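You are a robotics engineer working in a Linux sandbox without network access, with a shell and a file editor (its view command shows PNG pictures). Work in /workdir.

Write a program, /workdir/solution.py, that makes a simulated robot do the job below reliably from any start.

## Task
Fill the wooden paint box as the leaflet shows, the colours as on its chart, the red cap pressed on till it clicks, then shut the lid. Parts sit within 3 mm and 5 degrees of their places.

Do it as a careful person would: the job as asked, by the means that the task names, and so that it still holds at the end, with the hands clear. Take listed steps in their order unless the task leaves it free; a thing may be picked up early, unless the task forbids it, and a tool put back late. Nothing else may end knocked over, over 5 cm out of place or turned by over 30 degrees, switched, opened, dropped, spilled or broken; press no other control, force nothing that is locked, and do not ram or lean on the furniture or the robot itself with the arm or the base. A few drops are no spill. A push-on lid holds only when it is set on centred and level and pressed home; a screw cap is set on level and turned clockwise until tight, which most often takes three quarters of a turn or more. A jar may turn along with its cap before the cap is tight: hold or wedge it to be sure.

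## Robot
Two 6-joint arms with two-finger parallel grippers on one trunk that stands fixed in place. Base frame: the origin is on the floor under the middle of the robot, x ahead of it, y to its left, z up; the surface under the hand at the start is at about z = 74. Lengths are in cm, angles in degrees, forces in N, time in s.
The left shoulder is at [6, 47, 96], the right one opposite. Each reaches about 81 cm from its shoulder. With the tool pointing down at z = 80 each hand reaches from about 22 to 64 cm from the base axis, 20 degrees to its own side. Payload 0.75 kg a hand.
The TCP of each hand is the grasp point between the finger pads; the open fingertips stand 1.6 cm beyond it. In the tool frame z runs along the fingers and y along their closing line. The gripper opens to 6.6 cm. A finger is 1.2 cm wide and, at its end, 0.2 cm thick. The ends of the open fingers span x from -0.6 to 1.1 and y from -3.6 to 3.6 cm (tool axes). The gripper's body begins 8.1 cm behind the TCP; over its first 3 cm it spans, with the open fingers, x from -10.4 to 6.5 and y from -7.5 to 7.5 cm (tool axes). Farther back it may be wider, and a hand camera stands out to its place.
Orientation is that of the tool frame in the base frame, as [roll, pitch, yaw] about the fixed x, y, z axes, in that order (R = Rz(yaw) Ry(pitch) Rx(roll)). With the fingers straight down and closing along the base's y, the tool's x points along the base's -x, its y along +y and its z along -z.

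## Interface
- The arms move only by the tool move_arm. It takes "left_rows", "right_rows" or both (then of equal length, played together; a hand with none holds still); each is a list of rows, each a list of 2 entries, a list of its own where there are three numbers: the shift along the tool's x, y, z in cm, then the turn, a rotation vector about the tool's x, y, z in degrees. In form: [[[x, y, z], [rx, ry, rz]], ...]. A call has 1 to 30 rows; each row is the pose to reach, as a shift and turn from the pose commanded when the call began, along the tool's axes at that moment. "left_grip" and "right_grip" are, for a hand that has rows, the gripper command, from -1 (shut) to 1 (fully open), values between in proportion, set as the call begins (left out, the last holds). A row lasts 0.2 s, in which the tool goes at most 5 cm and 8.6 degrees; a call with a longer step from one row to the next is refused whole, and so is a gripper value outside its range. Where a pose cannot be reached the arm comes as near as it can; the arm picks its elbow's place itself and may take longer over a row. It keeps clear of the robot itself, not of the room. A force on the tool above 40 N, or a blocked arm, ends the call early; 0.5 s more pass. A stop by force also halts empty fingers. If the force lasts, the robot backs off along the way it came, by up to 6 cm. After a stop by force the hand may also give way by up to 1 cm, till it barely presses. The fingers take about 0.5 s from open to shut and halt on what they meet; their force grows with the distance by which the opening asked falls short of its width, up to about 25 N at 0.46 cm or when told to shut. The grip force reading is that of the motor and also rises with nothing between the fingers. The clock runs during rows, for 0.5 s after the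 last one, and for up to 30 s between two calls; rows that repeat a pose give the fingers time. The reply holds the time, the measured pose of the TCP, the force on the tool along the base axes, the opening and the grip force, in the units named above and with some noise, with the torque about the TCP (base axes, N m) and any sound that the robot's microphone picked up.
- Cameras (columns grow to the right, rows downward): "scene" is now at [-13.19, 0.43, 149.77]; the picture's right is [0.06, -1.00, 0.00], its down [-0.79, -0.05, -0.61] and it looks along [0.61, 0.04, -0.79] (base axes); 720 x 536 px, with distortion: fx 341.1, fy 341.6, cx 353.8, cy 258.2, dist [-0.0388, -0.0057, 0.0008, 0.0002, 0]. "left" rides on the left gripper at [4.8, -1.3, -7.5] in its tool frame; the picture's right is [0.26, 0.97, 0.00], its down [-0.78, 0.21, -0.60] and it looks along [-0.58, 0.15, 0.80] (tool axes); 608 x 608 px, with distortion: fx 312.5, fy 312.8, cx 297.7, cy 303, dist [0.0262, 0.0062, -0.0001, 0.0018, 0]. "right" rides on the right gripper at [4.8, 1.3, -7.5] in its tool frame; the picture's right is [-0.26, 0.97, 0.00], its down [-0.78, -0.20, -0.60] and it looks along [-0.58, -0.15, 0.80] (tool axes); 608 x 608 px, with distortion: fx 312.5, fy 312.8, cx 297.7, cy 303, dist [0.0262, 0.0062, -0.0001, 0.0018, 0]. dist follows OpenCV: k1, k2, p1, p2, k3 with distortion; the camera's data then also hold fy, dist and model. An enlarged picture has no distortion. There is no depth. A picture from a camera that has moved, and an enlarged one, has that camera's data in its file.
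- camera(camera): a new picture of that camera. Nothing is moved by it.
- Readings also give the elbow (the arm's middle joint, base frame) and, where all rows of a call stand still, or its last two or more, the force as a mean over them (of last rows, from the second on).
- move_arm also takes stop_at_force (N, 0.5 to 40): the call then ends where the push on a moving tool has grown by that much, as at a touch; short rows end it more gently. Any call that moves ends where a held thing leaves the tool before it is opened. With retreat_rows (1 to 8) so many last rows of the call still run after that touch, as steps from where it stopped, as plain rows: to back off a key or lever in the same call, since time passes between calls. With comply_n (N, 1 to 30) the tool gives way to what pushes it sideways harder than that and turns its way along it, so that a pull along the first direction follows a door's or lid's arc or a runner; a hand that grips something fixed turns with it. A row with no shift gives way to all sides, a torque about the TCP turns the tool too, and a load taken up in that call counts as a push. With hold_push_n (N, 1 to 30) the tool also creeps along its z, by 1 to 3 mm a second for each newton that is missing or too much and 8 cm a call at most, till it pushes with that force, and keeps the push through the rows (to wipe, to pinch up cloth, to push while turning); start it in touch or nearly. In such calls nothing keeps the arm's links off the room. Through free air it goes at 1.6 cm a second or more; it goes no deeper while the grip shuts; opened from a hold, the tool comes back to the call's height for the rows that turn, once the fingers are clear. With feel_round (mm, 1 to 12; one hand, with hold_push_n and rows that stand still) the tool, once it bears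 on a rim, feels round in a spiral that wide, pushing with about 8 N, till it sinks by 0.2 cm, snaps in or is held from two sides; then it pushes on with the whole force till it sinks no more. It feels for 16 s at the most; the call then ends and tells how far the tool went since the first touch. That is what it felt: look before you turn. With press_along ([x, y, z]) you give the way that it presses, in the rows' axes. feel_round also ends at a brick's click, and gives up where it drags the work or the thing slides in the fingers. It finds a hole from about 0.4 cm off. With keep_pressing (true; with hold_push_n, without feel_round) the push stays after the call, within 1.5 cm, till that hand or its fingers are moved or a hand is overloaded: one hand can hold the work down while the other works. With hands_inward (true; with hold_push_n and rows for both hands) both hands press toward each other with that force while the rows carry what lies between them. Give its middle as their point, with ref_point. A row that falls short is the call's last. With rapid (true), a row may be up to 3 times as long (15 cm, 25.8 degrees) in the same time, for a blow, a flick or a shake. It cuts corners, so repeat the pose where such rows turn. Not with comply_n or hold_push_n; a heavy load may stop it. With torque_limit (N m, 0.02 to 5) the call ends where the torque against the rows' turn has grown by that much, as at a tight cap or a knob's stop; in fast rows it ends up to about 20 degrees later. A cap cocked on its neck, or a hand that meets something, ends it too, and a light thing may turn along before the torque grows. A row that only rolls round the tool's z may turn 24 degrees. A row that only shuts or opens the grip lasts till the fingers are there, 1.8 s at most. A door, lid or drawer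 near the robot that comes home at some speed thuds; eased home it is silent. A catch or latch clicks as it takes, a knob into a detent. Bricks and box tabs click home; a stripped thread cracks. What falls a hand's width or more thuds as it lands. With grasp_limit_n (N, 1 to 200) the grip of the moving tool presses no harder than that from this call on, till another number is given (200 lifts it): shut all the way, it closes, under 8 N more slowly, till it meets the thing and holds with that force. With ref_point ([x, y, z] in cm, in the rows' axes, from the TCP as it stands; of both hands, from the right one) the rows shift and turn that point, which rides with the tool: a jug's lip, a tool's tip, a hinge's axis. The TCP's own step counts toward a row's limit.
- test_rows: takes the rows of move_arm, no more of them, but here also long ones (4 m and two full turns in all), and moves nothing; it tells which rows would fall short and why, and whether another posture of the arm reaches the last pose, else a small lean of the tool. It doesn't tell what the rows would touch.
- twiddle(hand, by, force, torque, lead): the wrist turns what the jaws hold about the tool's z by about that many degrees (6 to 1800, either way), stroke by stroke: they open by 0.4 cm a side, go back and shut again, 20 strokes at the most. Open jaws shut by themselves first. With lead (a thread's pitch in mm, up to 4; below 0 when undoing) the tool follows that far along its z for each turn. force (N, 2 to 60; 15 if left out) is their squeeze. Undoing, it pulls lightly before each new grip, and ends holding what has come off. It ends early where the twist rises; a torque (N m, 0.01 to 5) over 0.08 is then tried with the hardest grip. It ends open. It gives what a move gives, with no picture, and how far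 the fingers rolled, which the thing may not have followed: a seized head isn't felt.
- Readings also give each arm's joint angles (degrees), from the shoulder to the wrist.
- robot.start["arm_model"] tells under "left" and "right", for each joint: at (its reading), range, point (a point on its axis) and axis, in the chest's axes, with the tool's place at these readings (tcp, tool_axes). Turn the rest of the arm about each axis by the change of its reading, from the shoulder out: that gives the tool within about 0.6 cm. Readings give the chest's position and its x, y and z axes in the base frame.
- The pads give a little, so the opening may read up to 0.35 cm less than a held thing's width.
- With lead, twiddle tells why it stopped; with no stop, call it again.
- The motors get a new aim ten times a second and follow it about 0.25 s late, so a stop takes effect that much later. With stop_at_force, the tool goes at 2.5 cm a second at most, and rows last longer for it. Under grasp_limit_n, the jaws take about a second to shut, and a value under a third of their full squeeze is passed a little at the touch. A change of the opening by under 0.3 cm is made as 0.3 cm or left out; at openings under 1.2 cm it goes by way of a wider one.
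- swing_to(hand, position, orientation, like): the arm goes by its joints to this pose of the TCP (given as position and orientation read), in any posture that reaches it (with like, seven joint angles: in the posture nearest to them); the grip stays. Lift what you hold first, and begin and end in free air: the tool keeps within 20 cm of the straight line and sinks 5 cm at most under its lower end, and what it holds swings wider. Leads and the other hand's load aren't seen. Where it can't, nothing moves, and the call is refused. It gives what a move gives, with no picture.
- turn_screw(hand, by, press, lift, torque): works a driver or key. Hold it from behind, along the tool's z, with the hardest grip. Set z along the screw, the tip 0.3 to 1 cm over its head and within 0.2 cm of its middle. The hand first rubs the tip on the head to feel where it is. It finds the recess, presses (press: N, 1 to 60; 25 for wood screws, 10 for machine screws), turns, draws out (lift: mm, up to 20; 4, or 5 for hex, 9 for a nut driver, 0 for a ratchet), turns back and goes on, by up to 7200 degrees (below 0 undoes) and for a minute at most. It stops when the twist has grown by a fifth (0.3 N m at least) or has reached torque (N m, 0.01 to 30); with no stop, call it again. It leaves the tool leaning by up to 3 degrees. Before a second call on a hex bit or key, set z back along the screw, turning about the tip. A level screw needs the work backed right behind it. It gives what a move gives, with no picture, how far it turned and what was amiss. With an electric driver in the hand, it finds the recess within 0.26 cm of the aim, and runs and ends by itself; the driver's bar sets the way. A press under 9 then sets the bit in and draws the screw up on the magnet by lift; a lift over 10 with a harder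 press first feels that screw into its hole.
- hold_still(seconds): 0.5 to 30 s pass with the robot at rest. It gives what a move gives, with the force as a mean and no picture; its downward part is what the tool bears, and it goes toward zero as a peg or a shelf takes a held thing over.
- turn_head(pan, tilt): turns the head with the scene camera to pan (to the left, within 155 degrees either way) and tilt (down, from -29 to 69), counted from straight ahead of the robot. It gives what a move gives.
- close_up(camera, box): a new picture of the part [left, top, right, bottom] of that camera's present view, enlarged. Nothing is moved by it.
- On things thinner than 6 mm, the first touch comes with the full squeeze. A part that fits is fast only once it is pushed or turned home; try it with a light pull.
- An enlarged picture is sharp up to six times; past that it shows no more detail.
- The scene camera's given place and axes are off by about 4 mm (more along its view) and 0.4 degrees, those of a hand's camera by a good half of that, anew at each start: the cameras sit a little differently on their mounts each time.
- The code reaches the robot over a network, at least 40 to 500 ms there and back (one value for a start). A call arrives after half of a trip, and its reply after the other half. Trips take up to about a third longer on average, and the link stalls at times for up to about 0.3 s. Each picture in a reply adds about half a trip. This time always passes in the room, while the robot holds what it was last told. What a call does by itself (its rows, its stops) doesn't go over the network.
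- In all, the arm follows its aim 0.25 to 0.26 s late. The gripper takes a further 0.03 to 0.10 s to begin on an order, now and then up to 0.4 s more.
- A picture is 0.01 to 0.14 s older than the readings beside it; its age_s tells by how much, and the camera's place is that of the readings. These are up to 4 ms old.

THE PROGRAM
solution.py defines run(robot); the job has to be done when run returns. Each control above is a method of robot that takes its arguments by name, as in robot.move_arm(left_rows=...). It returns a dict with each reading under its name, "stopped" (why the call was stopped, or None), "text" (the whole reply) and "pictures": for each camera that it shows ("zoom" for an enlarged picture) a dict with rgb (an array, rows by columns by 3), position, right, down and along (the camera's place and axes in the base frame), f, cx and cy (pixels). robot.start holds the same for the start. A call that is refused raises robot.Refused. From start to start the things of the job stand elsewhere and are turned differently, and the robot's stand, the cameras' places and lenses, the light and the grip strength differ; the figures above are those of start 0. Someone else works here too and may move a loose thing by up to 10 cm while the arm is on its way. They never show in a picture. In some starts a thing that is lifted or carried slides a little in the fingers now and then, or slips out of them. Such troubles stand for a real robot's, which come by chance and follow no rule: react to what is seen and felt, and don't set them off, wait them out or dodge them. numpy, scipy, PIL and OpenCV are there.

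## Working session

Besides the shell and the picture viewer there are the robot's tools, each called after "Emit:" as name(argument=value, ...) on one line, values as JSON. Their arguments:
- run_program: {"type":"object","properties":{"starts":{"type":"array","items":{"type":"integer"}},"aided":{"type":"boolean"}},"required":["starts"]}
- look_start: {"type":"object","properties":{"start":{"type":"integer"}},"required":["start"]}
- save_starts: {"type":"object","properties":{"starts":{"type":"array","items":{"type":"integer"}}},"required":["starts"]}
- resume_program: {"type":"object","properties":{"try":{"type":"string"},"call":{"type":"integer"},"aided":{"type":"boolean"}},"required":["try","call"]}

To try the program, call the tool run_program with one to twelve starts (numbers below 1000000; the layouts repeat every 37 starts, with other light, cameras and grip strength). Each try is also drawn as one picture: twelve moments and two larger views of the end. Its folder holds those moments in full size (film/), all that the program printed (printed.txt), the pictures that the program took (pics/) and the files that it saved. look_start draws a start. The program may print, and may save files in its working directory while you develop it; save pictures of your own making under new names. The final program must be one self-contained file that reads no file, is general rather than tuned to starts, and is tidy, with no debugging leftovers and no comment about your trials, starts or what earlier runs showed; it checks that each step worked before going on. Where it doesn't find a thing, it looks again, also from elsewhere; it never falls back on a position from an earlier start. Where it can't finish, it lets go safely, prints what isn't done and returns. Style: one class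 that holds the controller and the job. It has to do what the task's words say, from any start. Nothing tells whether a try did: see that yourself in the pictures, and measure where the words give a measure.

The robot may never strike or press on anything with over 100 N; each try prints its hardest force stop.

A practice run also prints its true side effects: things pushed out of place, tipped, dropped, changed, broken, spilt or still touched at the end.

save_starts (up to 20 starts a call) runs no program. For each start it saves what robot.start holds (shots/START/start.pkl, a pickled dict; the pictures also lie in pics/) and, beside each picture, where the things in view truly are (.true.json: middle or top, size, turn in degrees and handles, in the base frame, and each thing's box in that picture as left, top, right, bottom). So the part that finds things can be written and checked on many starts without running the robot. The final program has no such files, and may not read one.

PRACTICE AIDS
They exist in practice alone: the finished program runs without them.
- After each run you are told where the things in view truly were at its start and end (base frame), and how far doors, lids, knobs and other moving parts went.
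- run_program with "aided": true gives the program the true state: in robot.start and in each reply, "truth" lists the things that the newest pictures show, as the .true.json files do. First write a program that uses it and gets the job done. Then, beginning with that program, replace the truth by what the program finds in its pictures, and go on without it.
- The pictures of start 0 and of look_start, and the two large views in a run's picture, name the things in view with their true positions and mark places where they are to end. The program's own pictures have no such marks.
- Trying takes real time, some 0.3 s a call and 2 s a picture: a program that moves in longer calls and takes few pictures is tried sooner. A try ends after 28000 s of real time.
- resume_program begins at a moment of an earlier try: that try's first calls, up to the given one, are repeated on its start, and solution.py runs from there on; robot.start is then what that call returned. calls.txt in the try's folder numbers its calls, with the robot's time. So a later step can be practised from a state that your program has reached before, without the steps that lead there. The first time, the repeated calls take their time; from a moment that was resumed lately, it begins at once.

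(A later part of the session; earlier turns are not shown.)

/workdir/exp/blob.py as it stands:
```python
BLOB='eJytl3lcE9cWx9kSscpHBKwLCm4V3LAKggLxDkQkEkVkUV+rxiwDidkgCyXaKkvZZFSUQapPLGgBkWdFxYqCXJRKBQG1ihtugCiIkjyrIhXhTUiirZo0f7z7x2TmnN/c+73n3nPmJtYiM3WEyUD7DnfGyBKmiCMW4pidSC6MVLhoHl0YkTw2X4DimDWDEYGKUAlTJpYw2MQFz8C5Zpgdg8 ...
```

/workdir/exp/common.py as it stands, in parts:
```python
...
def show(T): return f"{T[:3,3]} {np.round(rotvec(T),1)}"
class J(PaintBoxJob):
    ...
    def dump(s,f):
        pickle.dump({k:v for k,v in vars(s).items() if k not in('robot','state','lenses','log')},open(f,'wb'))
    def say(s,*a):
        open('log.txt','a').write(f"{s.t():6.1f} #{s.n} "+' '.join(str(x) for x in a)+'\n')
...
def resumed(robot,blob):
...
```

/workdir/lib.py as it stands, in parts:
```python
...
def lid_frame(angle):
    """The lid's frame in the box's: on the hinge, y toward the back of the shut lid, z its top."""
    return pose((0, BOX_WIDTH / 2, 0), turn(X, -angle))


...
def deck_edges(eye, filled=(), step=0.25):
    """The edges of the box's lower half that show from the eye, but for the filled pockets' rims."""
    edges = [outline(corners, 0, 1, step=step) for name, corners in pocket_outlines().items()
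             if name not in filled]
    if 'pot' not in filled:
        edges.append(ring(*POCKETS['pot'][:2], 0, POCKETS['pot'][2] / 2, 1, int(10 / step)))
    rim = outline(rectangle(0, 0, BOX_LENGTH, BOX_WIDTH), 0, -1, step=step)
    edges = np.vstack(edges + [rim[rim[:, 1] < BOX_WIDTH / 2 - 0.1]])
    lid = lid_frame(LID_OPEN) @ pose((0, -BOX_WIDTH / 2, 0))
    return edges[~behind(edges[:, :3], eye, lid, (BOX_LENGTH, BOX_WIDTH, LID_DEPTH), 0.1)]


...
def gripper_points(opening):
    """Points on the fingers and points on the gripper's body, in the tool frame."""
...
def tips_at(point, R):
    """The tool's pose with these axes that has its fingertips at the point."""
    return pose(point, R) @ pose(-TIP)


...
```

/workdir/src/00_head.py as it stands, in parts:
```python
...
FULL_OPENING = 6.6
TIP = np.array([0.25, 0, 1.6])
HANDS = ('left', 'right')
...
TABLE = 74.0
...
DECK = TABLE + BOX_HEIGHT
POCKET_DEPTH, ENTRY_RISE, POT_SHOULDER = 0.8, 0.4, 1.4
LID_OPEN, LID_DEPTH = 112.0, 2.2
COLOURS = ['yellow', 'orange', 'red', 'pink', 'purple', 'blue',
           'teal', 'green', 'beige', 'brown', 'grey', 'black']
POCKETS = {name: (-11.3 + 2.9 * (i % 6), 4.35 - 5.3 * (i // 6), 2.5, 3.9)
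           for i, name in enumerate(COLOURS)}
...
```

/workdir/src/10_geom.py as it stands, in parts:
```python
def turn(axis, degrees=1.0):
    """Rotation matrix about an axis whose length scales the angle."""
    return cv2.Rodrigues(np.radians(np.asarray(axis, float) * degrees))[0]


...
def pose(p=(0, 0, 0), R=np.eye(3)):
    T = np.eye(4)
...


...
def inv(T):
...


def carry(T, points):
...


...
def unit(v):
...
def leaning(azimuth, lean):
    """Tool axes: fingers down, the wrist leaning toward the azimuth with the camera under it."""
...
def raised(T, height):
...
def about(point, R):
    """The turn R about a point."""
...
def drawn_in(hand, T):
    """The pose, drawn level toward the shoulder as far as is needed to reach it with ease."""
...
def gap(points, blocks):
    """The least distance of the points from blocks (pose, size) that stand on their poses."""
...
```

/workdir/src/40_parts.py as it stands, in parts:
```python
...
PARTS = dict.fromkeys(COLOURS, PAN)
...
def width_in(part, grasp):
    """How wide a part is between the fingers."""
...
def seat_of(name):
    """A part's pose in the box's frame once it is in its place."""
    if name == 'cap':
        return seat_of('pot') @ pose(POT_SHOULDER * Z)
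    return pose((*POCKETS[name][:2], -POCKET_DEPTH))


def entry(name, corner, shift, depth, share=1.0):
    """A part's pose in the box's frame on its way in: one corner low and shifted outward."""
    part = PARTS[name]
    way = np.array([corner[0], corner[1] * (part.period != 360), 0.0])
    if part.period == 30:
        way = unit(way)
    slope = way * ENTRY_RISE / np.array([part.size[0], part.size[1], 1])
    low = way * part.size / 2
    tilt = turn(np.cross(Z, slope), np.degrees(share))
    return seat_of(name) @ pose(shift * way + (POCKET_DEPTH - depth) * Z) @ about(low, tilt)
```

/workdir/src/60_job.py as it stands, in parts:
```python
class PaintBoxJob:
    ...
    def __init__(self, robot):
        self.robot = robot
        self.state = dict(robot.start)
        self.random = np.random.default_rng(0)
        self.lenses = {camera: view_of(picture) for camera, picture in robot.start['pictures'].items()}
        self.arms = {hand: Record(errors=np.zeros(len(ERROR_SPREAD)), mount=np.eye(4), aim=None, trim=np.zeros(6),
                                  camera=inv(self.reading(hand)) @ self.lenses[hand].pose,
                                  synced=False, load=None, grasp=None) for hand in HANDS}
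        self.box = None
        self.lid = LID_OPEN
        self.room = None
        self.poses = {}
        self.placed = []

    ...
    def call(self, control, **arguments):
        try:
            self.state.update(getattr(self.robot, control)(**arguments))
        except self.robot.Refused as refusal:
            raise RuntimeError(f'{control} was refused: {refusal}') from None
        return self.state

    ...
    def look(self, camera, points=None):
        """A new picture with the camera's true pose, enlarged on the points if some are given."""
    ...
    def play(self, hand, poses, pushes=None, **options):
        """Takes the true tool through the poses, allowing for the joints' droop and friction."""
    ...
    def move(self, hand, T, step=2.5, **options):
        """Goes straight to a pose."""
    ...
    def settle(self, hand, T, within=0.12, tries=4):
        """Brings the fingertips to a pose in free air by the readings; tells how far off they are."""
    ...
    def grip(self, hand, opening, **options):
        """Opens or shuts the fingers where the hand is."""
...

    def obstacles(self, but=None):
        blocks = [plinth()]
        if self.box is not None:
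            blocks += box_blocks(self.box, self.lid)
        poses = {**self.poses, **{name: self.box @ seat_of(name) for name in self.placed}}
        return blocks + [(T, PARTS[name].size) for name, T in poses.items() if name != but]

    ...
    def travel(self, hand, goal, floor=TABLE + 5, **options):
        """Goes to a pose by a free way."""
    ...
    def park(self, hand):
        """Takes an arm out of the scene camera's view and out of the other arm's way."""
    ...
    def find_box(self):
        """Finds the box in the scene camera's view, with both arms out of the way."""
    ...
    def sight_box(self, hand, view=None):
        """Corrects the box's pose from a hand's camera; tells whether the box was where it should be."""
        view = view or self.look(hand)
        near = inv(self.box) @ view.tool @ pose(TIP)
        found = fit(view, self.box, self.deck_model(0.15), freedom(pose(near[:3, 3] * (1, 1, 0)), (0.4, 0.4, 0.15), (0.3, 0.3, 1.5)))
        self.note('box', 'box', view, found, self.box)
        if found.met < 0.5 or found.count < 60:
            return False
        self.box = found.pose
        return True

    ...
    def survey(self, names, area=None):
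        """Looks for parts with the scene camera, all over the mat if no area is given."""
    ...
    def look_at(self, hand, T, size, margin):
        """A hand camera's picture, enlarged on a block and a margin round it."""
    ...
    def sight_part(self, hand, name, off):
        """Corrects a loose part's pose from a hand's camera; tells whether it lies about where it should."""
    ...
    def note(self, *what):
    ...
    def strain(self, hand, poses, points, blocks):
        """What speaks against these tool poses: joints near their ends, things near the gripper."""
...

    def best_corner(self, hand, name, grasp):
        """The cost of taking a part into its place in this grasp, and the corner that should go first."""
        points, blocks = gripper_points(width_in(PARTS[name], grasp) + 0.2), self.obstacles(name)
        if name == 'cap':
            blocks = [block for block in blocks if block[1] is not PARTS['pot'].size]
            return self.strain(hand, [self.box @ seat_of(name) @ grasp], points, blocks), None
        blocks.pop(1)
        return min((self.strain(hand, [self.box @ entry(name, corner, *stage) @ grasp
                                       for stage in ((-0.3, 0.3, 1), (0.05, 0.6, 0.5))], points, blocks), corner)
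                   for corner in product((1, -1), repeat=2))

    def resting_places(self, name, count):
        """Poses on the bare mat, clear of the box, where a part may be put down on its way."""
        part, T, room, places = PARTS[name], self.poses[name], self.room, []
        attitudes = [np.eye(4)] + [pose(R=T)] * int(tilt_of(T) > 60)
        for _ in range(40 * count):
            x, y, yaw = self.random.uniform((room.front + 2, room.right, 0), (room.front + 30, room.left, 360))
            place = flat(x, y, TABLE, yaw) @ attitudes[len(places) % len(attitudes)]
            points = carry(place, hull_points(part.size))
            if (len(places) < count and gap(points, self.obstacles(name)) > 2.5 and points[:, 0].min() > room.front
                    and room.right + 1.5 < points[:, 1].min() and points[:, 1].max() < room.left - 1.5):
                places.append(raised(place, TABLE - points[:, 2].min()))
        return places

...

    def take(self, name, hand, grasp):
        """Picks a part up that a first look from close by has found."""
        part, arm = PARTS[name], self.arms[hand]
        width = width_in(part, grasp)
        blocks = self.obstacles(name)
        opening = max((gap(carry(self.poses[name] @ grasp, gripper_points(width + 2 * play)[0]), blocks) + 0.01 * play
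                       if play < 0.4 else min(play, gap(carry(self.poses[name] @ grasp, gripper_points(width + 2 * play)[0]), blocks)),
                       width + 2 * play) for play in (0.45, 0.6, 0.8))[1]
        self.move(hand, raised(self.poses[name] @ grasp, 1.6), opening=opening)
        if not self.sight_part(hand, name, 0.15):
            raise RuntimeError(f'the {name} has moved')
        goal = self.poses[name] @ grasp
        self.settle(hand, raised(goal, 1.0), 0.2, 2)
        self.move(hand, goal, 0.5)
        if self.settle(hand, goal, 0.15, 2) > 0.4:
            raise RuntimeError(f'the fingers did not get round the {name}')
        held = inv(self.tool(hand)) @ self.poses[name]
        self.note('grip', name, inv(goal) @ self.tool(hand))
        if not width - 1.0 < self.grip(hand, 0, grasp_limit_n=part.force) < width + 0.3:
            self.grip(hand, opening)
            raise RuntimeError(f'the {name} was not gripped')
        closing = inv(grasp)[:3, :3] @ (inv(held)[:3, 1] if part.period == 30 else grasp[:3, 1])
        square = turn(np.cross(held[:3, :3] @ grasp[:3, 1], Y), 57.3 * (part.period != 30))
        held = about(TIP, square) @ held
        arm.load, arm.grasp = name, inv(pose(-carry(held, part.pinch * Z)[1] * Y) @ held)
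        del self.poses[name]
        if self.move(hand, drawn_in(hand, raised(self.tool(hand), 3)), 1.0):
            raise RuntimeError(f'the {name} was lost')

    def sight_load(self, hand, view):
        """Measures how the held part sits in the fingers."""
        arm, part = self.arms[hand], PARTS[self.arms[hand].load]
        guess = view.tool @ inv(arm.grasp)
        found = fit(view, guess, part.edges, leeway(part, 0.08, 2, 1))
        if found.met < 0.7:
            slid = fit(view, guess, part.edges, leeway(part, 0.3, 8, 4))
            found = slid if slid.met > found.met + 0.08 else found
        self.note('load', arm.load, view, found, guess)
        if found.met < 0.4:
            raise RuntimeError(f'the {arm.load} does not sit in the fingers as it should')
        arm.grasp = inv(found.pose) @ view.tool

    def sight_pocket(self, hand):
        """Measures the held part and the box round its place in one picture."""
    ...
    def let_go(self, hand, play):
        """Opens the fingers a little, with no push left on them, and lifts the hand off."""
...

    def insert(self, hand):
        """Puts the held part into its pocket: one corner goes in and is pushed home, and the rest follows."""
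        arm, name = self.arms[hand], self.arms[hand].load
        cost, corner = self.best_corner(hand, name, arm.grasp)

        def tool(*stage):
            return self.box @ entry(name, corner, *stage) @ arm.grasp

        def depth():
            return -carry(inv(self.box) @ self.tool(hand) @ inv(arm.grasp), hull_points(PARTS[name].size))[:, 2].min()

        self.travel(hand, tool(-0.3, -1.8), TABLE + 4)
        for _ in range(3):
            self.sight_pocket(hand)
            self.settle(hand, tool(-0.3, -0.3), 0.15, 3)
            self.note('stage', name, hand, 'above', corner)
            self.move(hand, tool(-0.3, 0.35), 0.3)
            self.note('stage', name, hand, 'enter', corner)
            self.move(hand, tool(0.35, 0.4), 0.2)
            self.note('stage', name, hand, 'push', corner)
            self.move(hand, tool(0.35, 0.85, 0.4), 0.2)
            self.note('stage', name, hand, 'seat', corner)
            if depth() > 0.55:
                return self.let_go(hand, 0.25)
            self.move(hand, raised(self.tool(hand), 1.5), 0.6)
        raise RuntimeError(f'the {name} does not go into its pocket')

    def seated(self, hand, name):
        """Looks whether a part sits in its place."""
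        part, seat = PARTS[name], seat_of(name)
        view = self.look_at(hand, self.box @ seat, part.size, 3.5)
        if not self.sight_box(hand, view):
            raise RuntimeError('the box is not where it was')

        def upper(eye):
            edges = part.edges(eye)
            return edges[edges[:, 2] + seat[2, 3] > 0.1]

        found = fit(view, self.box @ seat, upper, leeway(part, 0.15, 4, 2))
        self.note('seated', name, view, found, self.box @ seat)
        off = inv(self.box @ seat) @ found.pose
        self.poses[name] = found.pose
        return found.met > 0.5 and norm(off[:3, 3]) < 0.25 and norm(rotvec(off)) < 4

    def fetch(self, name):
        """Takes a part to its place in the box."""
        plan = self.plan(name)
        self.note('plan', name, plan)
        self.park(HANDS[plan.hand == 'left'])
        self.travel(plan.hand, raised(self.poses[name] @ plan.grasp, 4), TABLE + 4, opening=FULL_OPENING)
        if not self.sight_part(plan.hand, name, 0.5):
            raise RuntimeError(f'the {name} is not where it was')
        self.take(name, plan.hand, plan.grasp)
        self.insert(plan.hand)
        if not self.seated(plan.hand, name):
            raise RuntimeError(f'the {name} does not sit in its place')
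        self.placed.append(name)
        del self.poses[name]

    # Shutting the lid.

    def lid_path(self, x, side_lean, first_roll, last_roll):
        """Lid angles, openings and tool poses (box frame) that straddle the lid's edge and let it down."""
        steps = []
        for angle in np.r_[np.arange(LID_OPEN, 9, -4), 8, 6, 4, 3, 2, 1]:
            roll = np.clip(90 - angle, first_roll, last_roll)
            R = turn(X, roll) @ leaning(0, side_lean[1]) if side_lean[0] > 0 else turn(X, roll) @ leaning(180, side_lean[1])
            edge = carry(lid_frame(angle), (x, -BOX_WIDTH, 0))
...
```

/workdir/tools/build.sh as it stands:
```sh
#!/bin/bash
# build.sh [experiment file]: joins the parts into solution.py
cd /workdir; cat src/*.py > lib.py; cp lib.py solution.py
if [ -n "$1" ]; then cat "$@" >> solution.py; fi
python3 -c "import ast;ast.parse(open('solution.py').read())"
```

View /workdir/view/a.png

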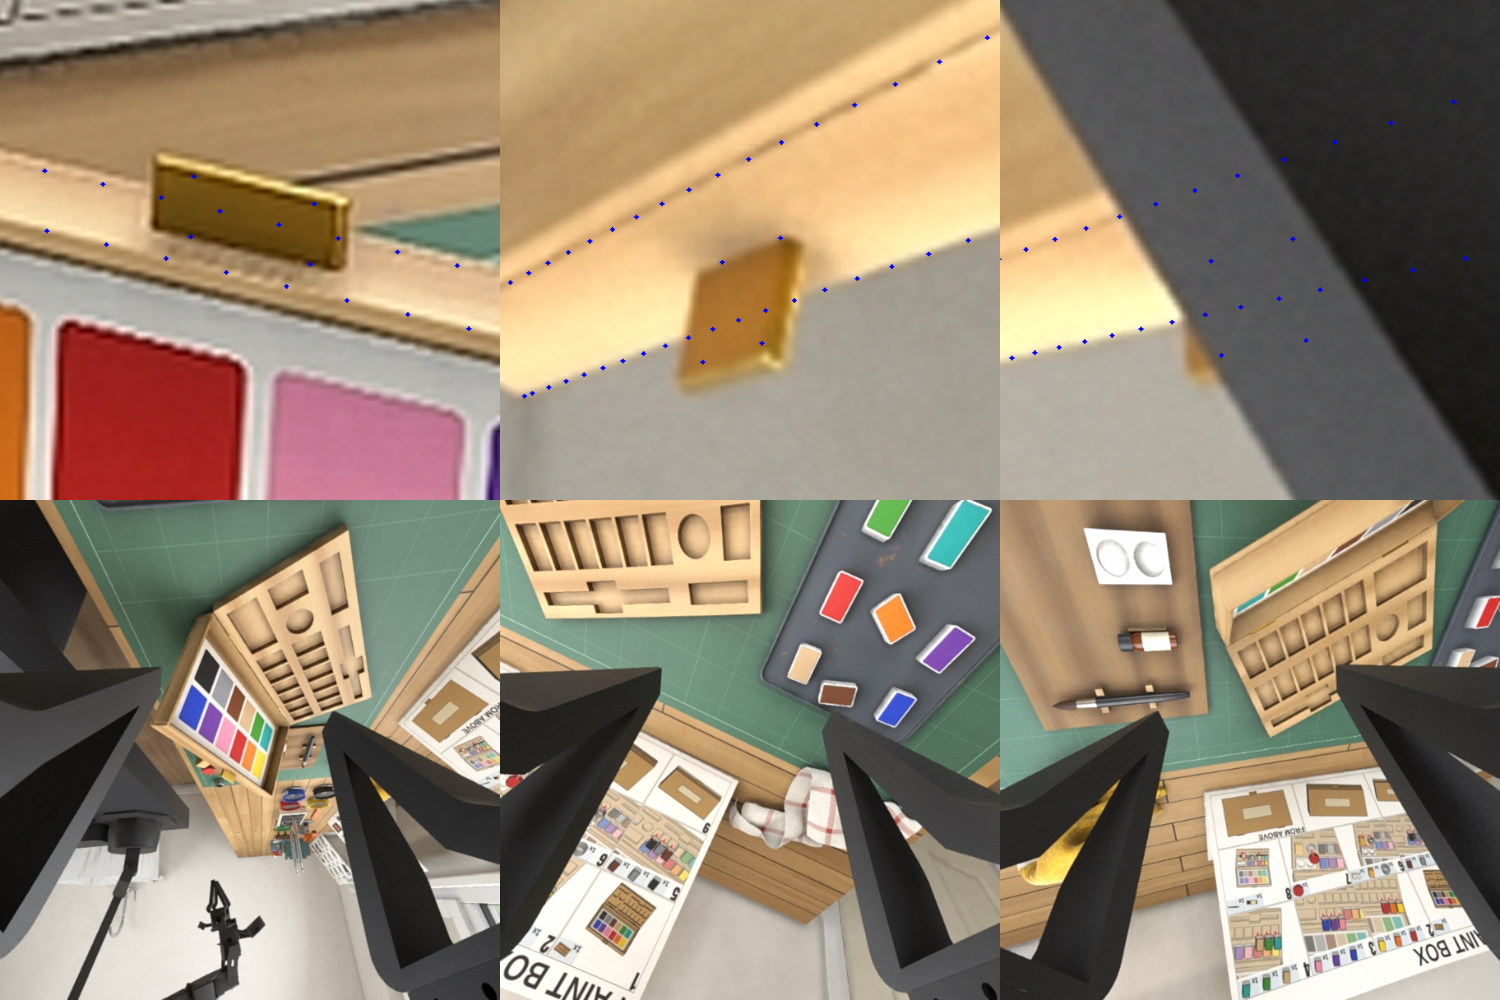

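```bash
cd /workdir; python3 - <<'E'
s=open('src/00_head.py').read()
s=s.replace("LID_OPEN, LID_DEPTH = 112.0, 2.2","LID_OPEN, LID_DEPTH = 112.0, 2.5\nTAB, TAB_WIDTH = (0, -15.8, 1.1), 3.2")
open('src/00_head.py','w').write(s)
s=open('src/40_parts.py').read()
a=s.index('def entry(')
s=s[:a]+'''def way_of(name, corner):
    """The level direction in which a part is pushed to find the side of its place."""
    way = np.array([corner[0], corner[1] * (PARTS[name].period != 360), 0.0])
    return unit(way) if PARTS[name].period == 30 else way


def entry(name, corner, shift, depth, share=1.0):
    """A part's pose in the box's frame on its way in: one corner low, and shifted toward its stop.

    A part's low corner finds the pocket's wall ahead of it; the cap's low side hooks over the neck.
    """
    size, way = np.array(PARTS[name].size), way_of(name, corner)
    low, full = (-way, NECK_HEIGHT) if name == 'cap' else (way, POCKET_DEPTH)
    tilt = turn(np.cross(Z, low * ENTRY_RISE * (1.5 if name == 'cap' else 1) / size), np.degrees(share))
    return seat_of(name) @ pose(shift * way + (full - depth) * Z) @ about(low * size / 2, tilt)
'''
s=s.replace("pose(POT_SHOULDER * Z)","pose((PARTS['pot'].size[2] - NECK_HEIGHT) * Z)")
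open('src/40_parts.py','w').write(s)
s=open('src/00_head.py').read()
s=s.replace("POCKET_DEPTH, ENTRY_RISE, POT_SHOULDER = 0.8, 0.4, 1.4","POCKET_DEPTH, NECK_HEIGHT, ENTRY_RISE = 0.8, 0.6, 0.4")
open('src/00_head.py','w').write(s)

s=open('src/60_job.py').read()
a=s.index('    def best_corner('); b=s.index('    def resting_places(')
s=s[:a]+'''    def best_corner(self, hand, name, grasp):
        """The cost of taking a part into its place in this grasp, and the corner that should go first."""
        points = gripper_points(width_in(PARTS[name], grasp) + 0.2)
        blocks = self.obstacles(name, 'pot' if name == 'cap' else name)
        del blocks[1]
        drift = self.box[:3, :3].T @ (self.box[:3, 3] - self.home[:3, 3])
        options = []
        for corner in product((1, -1), repeat=2):
            poses = [self.box @ entry(name, corner, *stage) @ grasp for stage in ((-0.3, 0.3, 1), (0.05, 0.6, 0.4))]
            options.append((self.strain(hand, poses, points, blocks) + 0.15 * way_of(name, corner) @ drift, corner))
        return min(options)

'''+s[b:]
s=s.replace("def obstacles(self, but=None):","def obstacles(self, *but):\n        \"\"\"The plinth, the box's halves and the parts, as blocks.\"\"\"").replace("if name != but]","if name not in but]")
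s=s.replace("        self.lid = LID_OPEN\n","        self.home = None\n        self.lid = LID_OPEN\n")
a=s.index('    def take(self'); b=s.index('    def sight_load(')
s=s[:a]+'''    def approach(self, name):
        """Brings a hand over a part and measures the part from there; gives the plan that fits it."""
        for _ in range(3):
            plan = self.plan(name)
            self.note('plan', name, plan)
            hand, points = plan.hand, gripper_points(width_in(PARTS[name], plan.grasp) + 0.9)
            self.park(HANDS[hand == 'left'])
            self.travel(hand, raised(self.poses[name] @ plan.grasp, 4), TABLE + 4, opening=FULL_OPENING)
            if not self.sight_part(hand, name, 0.5):
                raise RuntimeError(f'the {name} is not where it was')
            fingers = carry(self.poses[name] @ plan.grasp, points[0])
            for other, T in list(self.poses.items()):
                if other != name and gap(fingers, [(T, PARTS[other].size)]) < 0.9:
                    self.sight_part(hand, other, 0.4)
            if self.strain(hand, [self.poses[name] @ plan.grasp], points, self.obstacles(name)) < 8:
                break
        return plan

    def take(self, name, hand, grasp):
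        """Picks a part up from close above it."""
        part, arm, blocks = PARTS[name], self.arms[hand], self.obstacles(name)
        width = width_in(part, grasp)
        opening = max(width + np.array([0.9, 1.2, 1.6]), key=lambda opening: min(
            (opening - width) / 2, gap(carry(self.poses[name] @ grasp, gripper_points(opening)[0]), blocks)))
        self.move(hand, raised(self.poses[name] @ grasp, 1.6), opening=opening)
        if not self.sight_part(hand, name, 0.15):
            raise RuntimeError(f'the {name} has moved')
        goal = self.poses[name] @ grasp
        self.settle(hand, raised(goal, 1.0), 0.2, 2)
        self.move(hand, goal, 0.5)
        if self.settle(hand, goal, 0.15, 3) > 0.4:
            raise RuntimeError(f'the fingers did not get round the {name}')
        held = inv(self.tool(hand)) @ self.poses[name]
        self.note('grip', name, inv(goal) @ self.tool(hand))
        if not 0.6 * width < self.grip(hand, 0, grasp_limit_n=part.force) < width + 0.3:
            self.grip(hand, opening)
            raise RuntimeError(f'the {name} was not gripped')
        if part.period != 30:
            held = about(TIP, turn(np.degrees(np.cross(held[:3, :3] @ grasp[:3, 1], Y)))) @ held
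        arm.load, arm.grasp = name, inv(pose(-carry(held, part.pinch * Z)[1] * Y) @ held)
        if self.move(hand, drawn_in(hand, raised(self.tool(hand), 3)), 1.0):
            raise RuntimeError(f'the {name} was lost')

'''+s[b:]
a=s.index('    def insert(self'); b=s.index('    def seated(')
s=s[:a]+'''    def set_down(self, hand, place):
        """Puts the held part down on the mat."""
        arm = self.arms[hand]
        self.travel(hand, raised(place @ arm.grasp, 2), TABLE + 4)
        self.sight_load(hand, self.look_at(hand, self.tool(hand) @ inv(arm.grasp), PARTS[arm.load].size, 1))
        self.move(hand, raised(place @ arm.grasp, -0.4), 0.4)
        self.let_go(hand, 0.5)

    def insert(self, hand):
        """Puts the held part into its place: one corner goes in and is pushed to its stop, the rest follows."""
        arm, name = self.arms[hand], self.arms[hand].load
        corner = self.best_corner(hand, name, arm.grasp)[1]
        stages = [(-0.3, depth, 1, 0, 0) for depth in (-0.1, 0.1, 0.3, 0.3)]
        stages += [(shift, 0.3, 1, push, 0) for shift, push in ((-0.15, 0.3), (0, 0.6), (0.12, 0.9), (0.12, 0.9), (0.12, 0.9))]
        stages += [(0.12, 0.3 + 0.5 * share, 1 - share, 0.9, 2.5 * share) for share in np.arange(1, 9) / 8]
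        stages += [(0.05, 0.8, 0, 0.5, 4), (0, 0.8, 0, 0, 4)]

        def tool(*stage):
            return self.box @ entry(name, corner, *stage) @ arm.grasp

        self.travel(hand, tool(-0.3, -1.6), TABLE + 4)
        for _ in range(3):
            self.sight_pocket(hand)
            self.settle(hand, tool(-0.3, -0.3), 0.15, 3)
            way = self.box[:3, :3] @ way_of(name, corner)
            self.play(hand, [tool(*stage[:3]) for stage in stages], [side * way - down * Z for *_, side, down in stages])
            self.note('stage', name, hand, 'seat', corner)
            off = inv(self.box @ seat_of(name)) @ self.tool(hand) @ inv(arm.grasp)
            if off[2, 3] < (0.5 if name == 'cap' else 0.4):
                self.box = self.box @ pose(off[:3, 3] * (1, 1, 0))
                if name == 'cap':
                    self.press(hand, self.tool(hand))
                return self.let_go(hand, 0.25)
            arm.trim[:] = 0
            self.move(hand, raised(self.tool(hand), 1.5), 0.6)
        raise RuntimeError(f'the {name} does not go into its place')

    def press(self, hand, T):
        """Presses down ever harder from a pose; tells whether something clicked."""
        for forces in ((3, 6, 9, 12, 15), (17, 19, 21, 23), (25, 27, 29, 31)):
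            stopped = self.play(hand, [T] * len(forces), [-force * Z for force in forces])
            self.note('press', 'cap', show(inv(T) @ self.tool(hand)), self.state['text'][-200:].replace(chr(10), ' '), self.state[hand + '_contact_force'])
            if stopped or 'click' in self.state['text']:
                break
        return 'click' in self.state['text']

'''+s[b:]
a=s.index('    def fetch(self'); b=s.index('    # Shutting the lid.')
s=s[:a]+'''    def recover(self, name):
        """Frees the hands after a setback, and looks for the part again."""
        for hand, arm in self.arms.items():
            if arm.load and self.opening(hand) < 0.4:
                self.poses[name], arm.load = self.tool(hand) @ inv(arm.grasp), None
            if self.tool(hand)[2, 3] < DECK + 5:
                self.move(hand, drawn_in(hand, raised(self.tool(hand), 3)), 1.0)
            if arm.load:
                self.set_down(hand, min(self.resting_places(name, 30), key=lambda place: self.strain(
                    hand, [place @ arm.grasp], gripper_points(self.opening(hand) + 1), self.obstacles(name))))
        if name in self.poses:
            x, y = self.poses[name][:2, 3]
            self.survey([name], (x - 12, x + 12, y - 13, y + 13))
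        if name not in self.poses:
            self.survey([name])

    def put_in(self, name):
        """Takes a part to its place in the box, and starts anew from wherever it is after a setback."""
        for _ in range(8):
            try:
                if name not in self.poses:
                    raise RuntimeError(f'the {name} is not to be seen')
                plan = self.approach(name)
                self.take(name, plan.hand, plan.grasp)
                if plan.place is not None:
                    self.set_down(plan.hand, plan.place)
                    continue
                self.insert(plan.hand)
                if self.seated(plan.hand, name):
                    self.placed.append(name)
                    del self.poses[name]
                    return
                if not self.sight_part(plan.hand, name, 0.4):
                    raise RuntimeError(f'the {name} does not sit in its place')
            except RuntimeError as setback:
                print(f'Trying again: {setback}.')
                self.note('ERR', name, setback)
                self.recover(name)
        raise RuntimeError(f'the {name} could not be put in')

'''+s[b:]
s=s.replace("        if found.met < 0.5 or found.count < 60:\n            return False\n        self.box","        if found.met < 0.62 or found.count < 60:\n            return False\n        self.box")
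s=s.replace("        self.state.update(getattr","        self.state.update(getattr")
s=s.replace("if name not in filled]\n    if 'pot'","if name not in filled]\n    if 'pot'")
open('src/60_job.py','w').write(s)
s=open('src/00_head.py').read()
s=s.replace("POCKETS = {name","ORDER = COLOURS + ['pot', 'pad', 'dish', 'cap', 'vial', 'brush']\nPOCKETS = {name")
open('src/00_head.py','w').write(s)
E
cat > exp/e12.py <<'E'
def run(robot):
    j=resumed(robot,BLOB); j.home=j.box
    try:
        for name in ORDER[1:]:
            j.put_in(name); j.dump(f'state_{j.n}_{name}.pkl')
    except RuntimeError as e:
        print(e); return
    j.find_box(); hand='left'; j.say(show(j.box))
    def tool(a,lean): return j.box@tips_at(carry(lid_frame(a),TAB),leaning(270,lean))@pose(0.3*Z)
    j.travel(hand,tool(112,35)@pose(-3*Z),opening=6.6); j.look(hand); j.sight_box(hand)
    j.settle(hand,tool(112,35)@pose(-1.5*Z)); j.look(hand); j.move(hand,tool(112,35),0.5); j.settle(hand,tool(112,35)); j.say(j.grip(hand,0,grasp_limit_n=8)); j.look(hand)
    j.dump(f'state_{j.n}_tab.pkl')
    j.play(hand,[tool(a,35) for a in range(110,59,-3)]); j.say(j.state['text']); j.look(hand); j.look('scene')
    j.grip(hand,5); j.say(j.state['text'][-200:]); j.look(hand); j.call('hold_still',seconds=2); j.say(j.state['text'][-200:]); j.look(hand); j.look('scene')
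E
tools/build.sh exp/common.py exp/blob.py exp/e12.py
```

```text
(no output)
```

Emit:
resume_program(try="018_start8", call=99)

```text
start 8: the program ran to its end; ended at 701 s after 320 calls; force stops 0; side effects: none; picture: runs/020_start8/film.png
truly, at the start (base frame, cm): wooden paint box middle [49.2, -0.9, 74.8], turned 115.0 degrees; yellow paint pan middle [32.2, 21.2, 75.2], turned -92.0 degrees; orange paint pan middle [45.6, 26.8, 75.2], turned -29.0 degrees; red paint pan middle [46.0, 21.2, 75.2], turned -88.0 degrees; pink paint pan middle [29.4, 38.9, 74.8], turned 87.0 degrees; purple paint pan middle [46.0, 32.8, 75.2], turned -95.0 degrees; blue paint pan middle [52.9, 32.8, 75.2], turned -86.0 degrees; teal paint pan middle [39.1, 27.0, 75.2], turned -88.0 degrees; green paint pan middle [39.1, 21.2, 75.2], turned -90.0 degrees; beige paint pan middle [52.9, 21.2, 75.2], turned -86.0 degrees; brown paint pan middle [54.2, 26.3, 75.2], turned -160.0 degrees; grey paint pan middle [41.5, 39.5, 74.8], turned 145.0 degrees; black paint pan middle [33.5, 29.6, 75.2], turned -150.0 degrees; mixing dish middle [40.0, -25.0, 75.6], turned -90.0 degrees; lifting pad middle [28.7, -28.3, 75.7], turned -43.0 degrees; water pot middle [30.2, -43.9, 75.0], turned -132.0 degrees
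truly, at the end (base frame, cm): wooden paint box middle [37.6, 0.9, 74.8], turned -122.0 degrees; yellow paint pan middle [47.3, 8.1, 75.7], turned 58.0 degrees; orange paint pan middle [45.8, 5.6, 75.7], turned 58.0 degrees; red paint pan middle [44.2, 3.2, 75.7], turned -122.0 degrees; pink paint pan middle [42.7, 0.7, 75.7], turned -122.0 degrees; purple paint pan middle [41.2, -1.7, 75.7], turned 58.0 degrees; blue paint pan middle [39.6, -4.2, 75.7], turned -122.0 degrees; teal paint pan middle [42.8, 10.9, 75.7], turned -122.0 degrees; green paint pan middle [41.3, 8.5, 75.7], turned -122.0 degrees; beige paint pan middle [39.8, 6.0, 75.7], turned 58.0 degrees; brown paint pan middle [38.1, 3.6, 75.7], turned -122.0 degrees; grey paint pan middle [36.6, 1.2, 75.7], turned -122.0 degrees; black paint pan middle [35.1, -1.3, 75.7], turned -122.0 degrees; mixing dish middle [40.0, -25.0, 75.6], turned -90.0 degrees; lifting pad middle [28.7, -28.3, 75.7], turned -43.0 degrees; water pot middle [33.0, -4.6, 75.9], turned 53.0 degrees
Trying again: the black was lost.
Trying again: the pot does not sit in its place.
Trying again: the pot is not where it was.
Trying again: the pot is not where it was.
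Trying again: the pot is not where it was.
Trying again: the pot is not where it was.
Trying again: the pot is not where it was.
Trying again: the pot is not where it was.
Trying again: the pot is not where it was.
the pot could not be put in
```

```bash
cd /workdir; grep -v -E " (load|sight|box|grip) " runs/020_start8/log.txt | cut -c1-330
```

```text
 171.4 #30 PLAN orange left az 270 lean 15 cost 1.5 stage None
 195.2 #46 seat orange (1, -1) corner [ 0.13 -0.19 -0.84] rot [-0.5  0.2 -0.3] F [-9.8, 8.6, 4.2] w 2.31
 199.6 #51 seated orange [ 0.06  0.06 -0.01] [-0.2  0.3 -0.2] met 0.98 n 309
 199.6 #51 PLAN red left az 270 lean 15 cost 2.0 stage None
 219.9 #67 seat red (1, -1) corner [ 0.08 -0.14 -0.84] rot [-0.6  0.1 -0.1] F [-4.7, 5.7, 2.6] w 2.31
 224.2 #72 seated red [ 0.06 -0.03  0.02] [-0.5  0.1  0.1] met 0.90 n 282
 224.2 #72 PLAN pink left az 90 lean -7 cost 1.9 stage None
 251.5 #88 seat pink (1, -1) corner [ 0.13 -0.13 -0.82] rot [-0.1  0.2 -0.1] F [3.2, -4.8, 6.0] w 2.31
 255.9 #93 seated pink [ 0.06  0.03 -0.03] [ 0.1 -0.1  0. ] met 0.79 n 248
 255.9 #93 PLAN purple left az 90 lean -7 cost 1.6 stage None
 286.8 #109 seat purple (1, -1) corner [ 0.03 -0.17 -0.76] rot [-0.2  0.2  0.1] F [-9.6, 12.7, 3.8] w 2.31
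 291.3 #114 seated purple [-0.02  0.05 -0.01] [1.  1.6 0.1] met 0.76 n 239
 291.3 #114 PLAN blue left az 270 lean 15 cost 2.9 stage None
 319.1 #130 seat blue (1, -1) corner [ 0.14 -0.32 -0.83] rot [-0.7 -0.1  0.1] F [-3.2, 3.1, 4.1] w 2.31
 323.4 #135 seated blue [ 0.05 -0.04  0.04] [-1.3  0.9  0.3] met 0.89 n 281
 323.4 #135 PLAN teal left az 180 lean -0 cost 0.4 stage None
 343.1 #149 seat teal (-1, 1) corner [-0.15  0.19 -0.8 ] rot [-0.1  0.4 -0.1] F [6.3, -4.8, 0.5] w 3.7
 347.5 #154 seated teal [ 0.02 -0.02 -0.02] [0.1 0.3 0.4] met 0.99 n 311
 347.5 #154 PLAN green left az 180 lean -0 cost 0.4 stage None
 366.2 #168 seat green (-1, 1) corner [-0.08  0.17 -0.83] rot [ 0.   0.2 -0.1] F [8.1, -7.2, 0.9] w 3.72
 370.6 #173 seated green [-0.05  0.02  0.  ] [0.1 0.7 0.3] met 0.98 n 309
 370.6 #173 PLAN beige left az 180 lean -0 cost 0.7 stage None
 402.2 #189 seat beige (-1, -1) corner [-0.17 -0.15 -0.85] rot [-0.4  0.4 -0. ] F [-8.3, 10.9, 5.7] w 3.72
 406.6 #194 seated beige [-0.01  0.03  0.01] [0. 0. 0.] met 0.98 n 310
 406.6 #194 PLAN brown left az 180 lean -0 cost 0.7 stage None
 427.5 #209 seat brown (-1, -1) corner [-0.19  0.19 -0.2 ] rot [ 0.3  0.2 -0.2] F [-7.6, 11.6, 10.5] w 3.72
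 435.3 #214 seat brown (-1, -1) corner [-0.05 -0.12 -0.89] rot [-0.1  0.  -0.3] F [-3.5, 6.0, 3.1] w 3.72
 439.7 #219 seated brown [-0.   -0.06 -0.04] [0.5 0.7 0.1] met 0.93 n 292
 439.7 #219 PLAN grey left az 0 lean -7 cost 0.8 stage None
 462.2 #233 seat grey (-1, 1) corner [-0.14  0.01 -0.81] rot [ 0.3  0.5 -0.6] F [1.4, -2.3, 2.7] w 3.7
 466.5 #238 seated grey [-0.05 -0.08 -0.02] [0.3 0.4 0.2] met 0.85 n 269
 466.5 #238 PLAN black left az 90 lean -7 cost 1.0 stage None
 480.5 #248 STOP move_arm stopped in row 4 (left hand): the held thing left the tool; the commanded pose is now the measured one
 480.5 #248 ERR black the black was lost
 486.0 #253 PLAN black left az 0 lean -7 cost 1.0 stage None
 508.6 #266 seat black (-1, 1) corner [-0.1   0.08 -0.86] rot [ 0.2  0.5 -0.4] F [5.8, -7.3, 2.2] w 3.72
 512.8 #271 seated black [-0.05 -0.06 -0.02] [-0.2 -0.6 -0.1] met 0.63 n 198
 512.8 #271 PLAN pot right az 120 lean -7 cost 0.5 stage None
 545.1 #288 seat pot (1, 1) corner [ 0.12  0.11 -0.63] rot [-0.4 -0.1 -0.3] F [-3.4, -8.6, 5.9] w 2.65
 549.3 #293 seated pot [ 0.1   0.08 -0.16] [ 4.5 -2.6  0. ] met 0.55 n 231
 549.3 #294 ERR pot the pot does not sit in its place
 557.5 #298 PLAN pot right az 120 lean -0 cost 5.2 stage None
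 569.5 #301 ERR pot the pot is not where it was
 577.4 #305 PLAN pot right az 120 lean -0 cost 5.2 stage None
 589.7 #308 ERR pot the pot is not where it was
 597.6 #312 PLAN pot right az 120 lean -0 cost 5.2 stage None
 609.9 #315 ERR pot the pot is not where it was
 617.8 #319 PLAN pot right az 120 lean -0 cost 5.2 stage None
 630.1 #322 ERR pot the pot is not where it was
 638.0 #326 PLAN pot right az 120 lean -0 cost 5.2 stage None
 650.1 #329 ERR pot the pot is not where it was
 658.0 #333 PLAN pot right az 120 lean -0 cost 5.2 stage None
 670.2 #336 ERR pot the pot is not where it was
 678.0 #340 PLAN pot right az 120 lean -0 cost 5.2 stage None
 690.3 #343 ERR pot the pot is not where it was
```

```bash
cd /workdir; grep -E " pot" runs/020_start8/log.txt | head -14 | cut -c1-200; ls runs/020_start8/*.pkl | tr '\n' ' '; python3 tools/tile.py view/a.png 3 0.85 $(ls runs/020_start8/n*_pot.jpg | head -6)
```

```text
 512.8 #271 PLAN pot right az 120 lean -7 cost 0.5 stage None
 523.4 #274 sight pot [-0.04 -0.86 -0.6 ] [ 0.2 -0.1  0. ] met 0.75 n 363
 524.7 #276 sight pot [ 0.01 -0.03 -0.09] [ 0.2 -0.   0. ] met 0.65 n 310
 527.7 #279 grip pot [-0.02  0.03 -0.14] [-0.1  0.1 -0. ]
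 537.8 #284 load pot [ 0.   -0.05 -0.14] [1.7 0.2 0. ] met 0.49 n 208
 545.1 #288 seat pot (1, 1) corner [ 0.12  0.11 -0.63] rot [-0.4 -0.1 -0.3] F [-3.4, -8.6, 5.9] w 2.65
 549.3 #293 seated pot [ 0.1   0.08 -0.16] [ 4.5 -2.6  0. ] met 0.55 n 231
 549.3 #294 sight pot [ 0.02 -0.07 -0.15] [-1.  -0.5 -0. ] met 0.43 n 208
 549.3 #294 ERR pot the pot does not sit in its place
 557.5 #298 PLAN pot right az 120 lean -0 cost 5.2 stage None
 569.5 #301 sight pot [-0.02  0.14 -0.35] [-0.5 -0.   0. ] met 0.41 n 200
 569.5 #301 ERR pot the pot is not where it was
 577.4 #305 PLAN pot right az 120 lean -0 cost 5.2 stage None
 589.7 #308 sight pot [ 0.05  0.02 -0.73] [ 1.5  0.4 -0. ] met 0.40 n 194
runs/020_start8/state_114_purple.pkl runs/020_start8/state_135_blue.pkl runs/020_start8/state_154_teal.pkl runs/020_start8/state_173_green.pkl runs/020_start8/state_194_beige.pkl runs/020_start8/state_219_brown.pkl runs/020_start8/state_238_grey.pkl runs/020_start8/state_271_black.pkl runs/020_start8/state_51_orange.pkl runs/020_start8/state_72_red.pkl runs/020_start8/state_93_pink.pkl 
```

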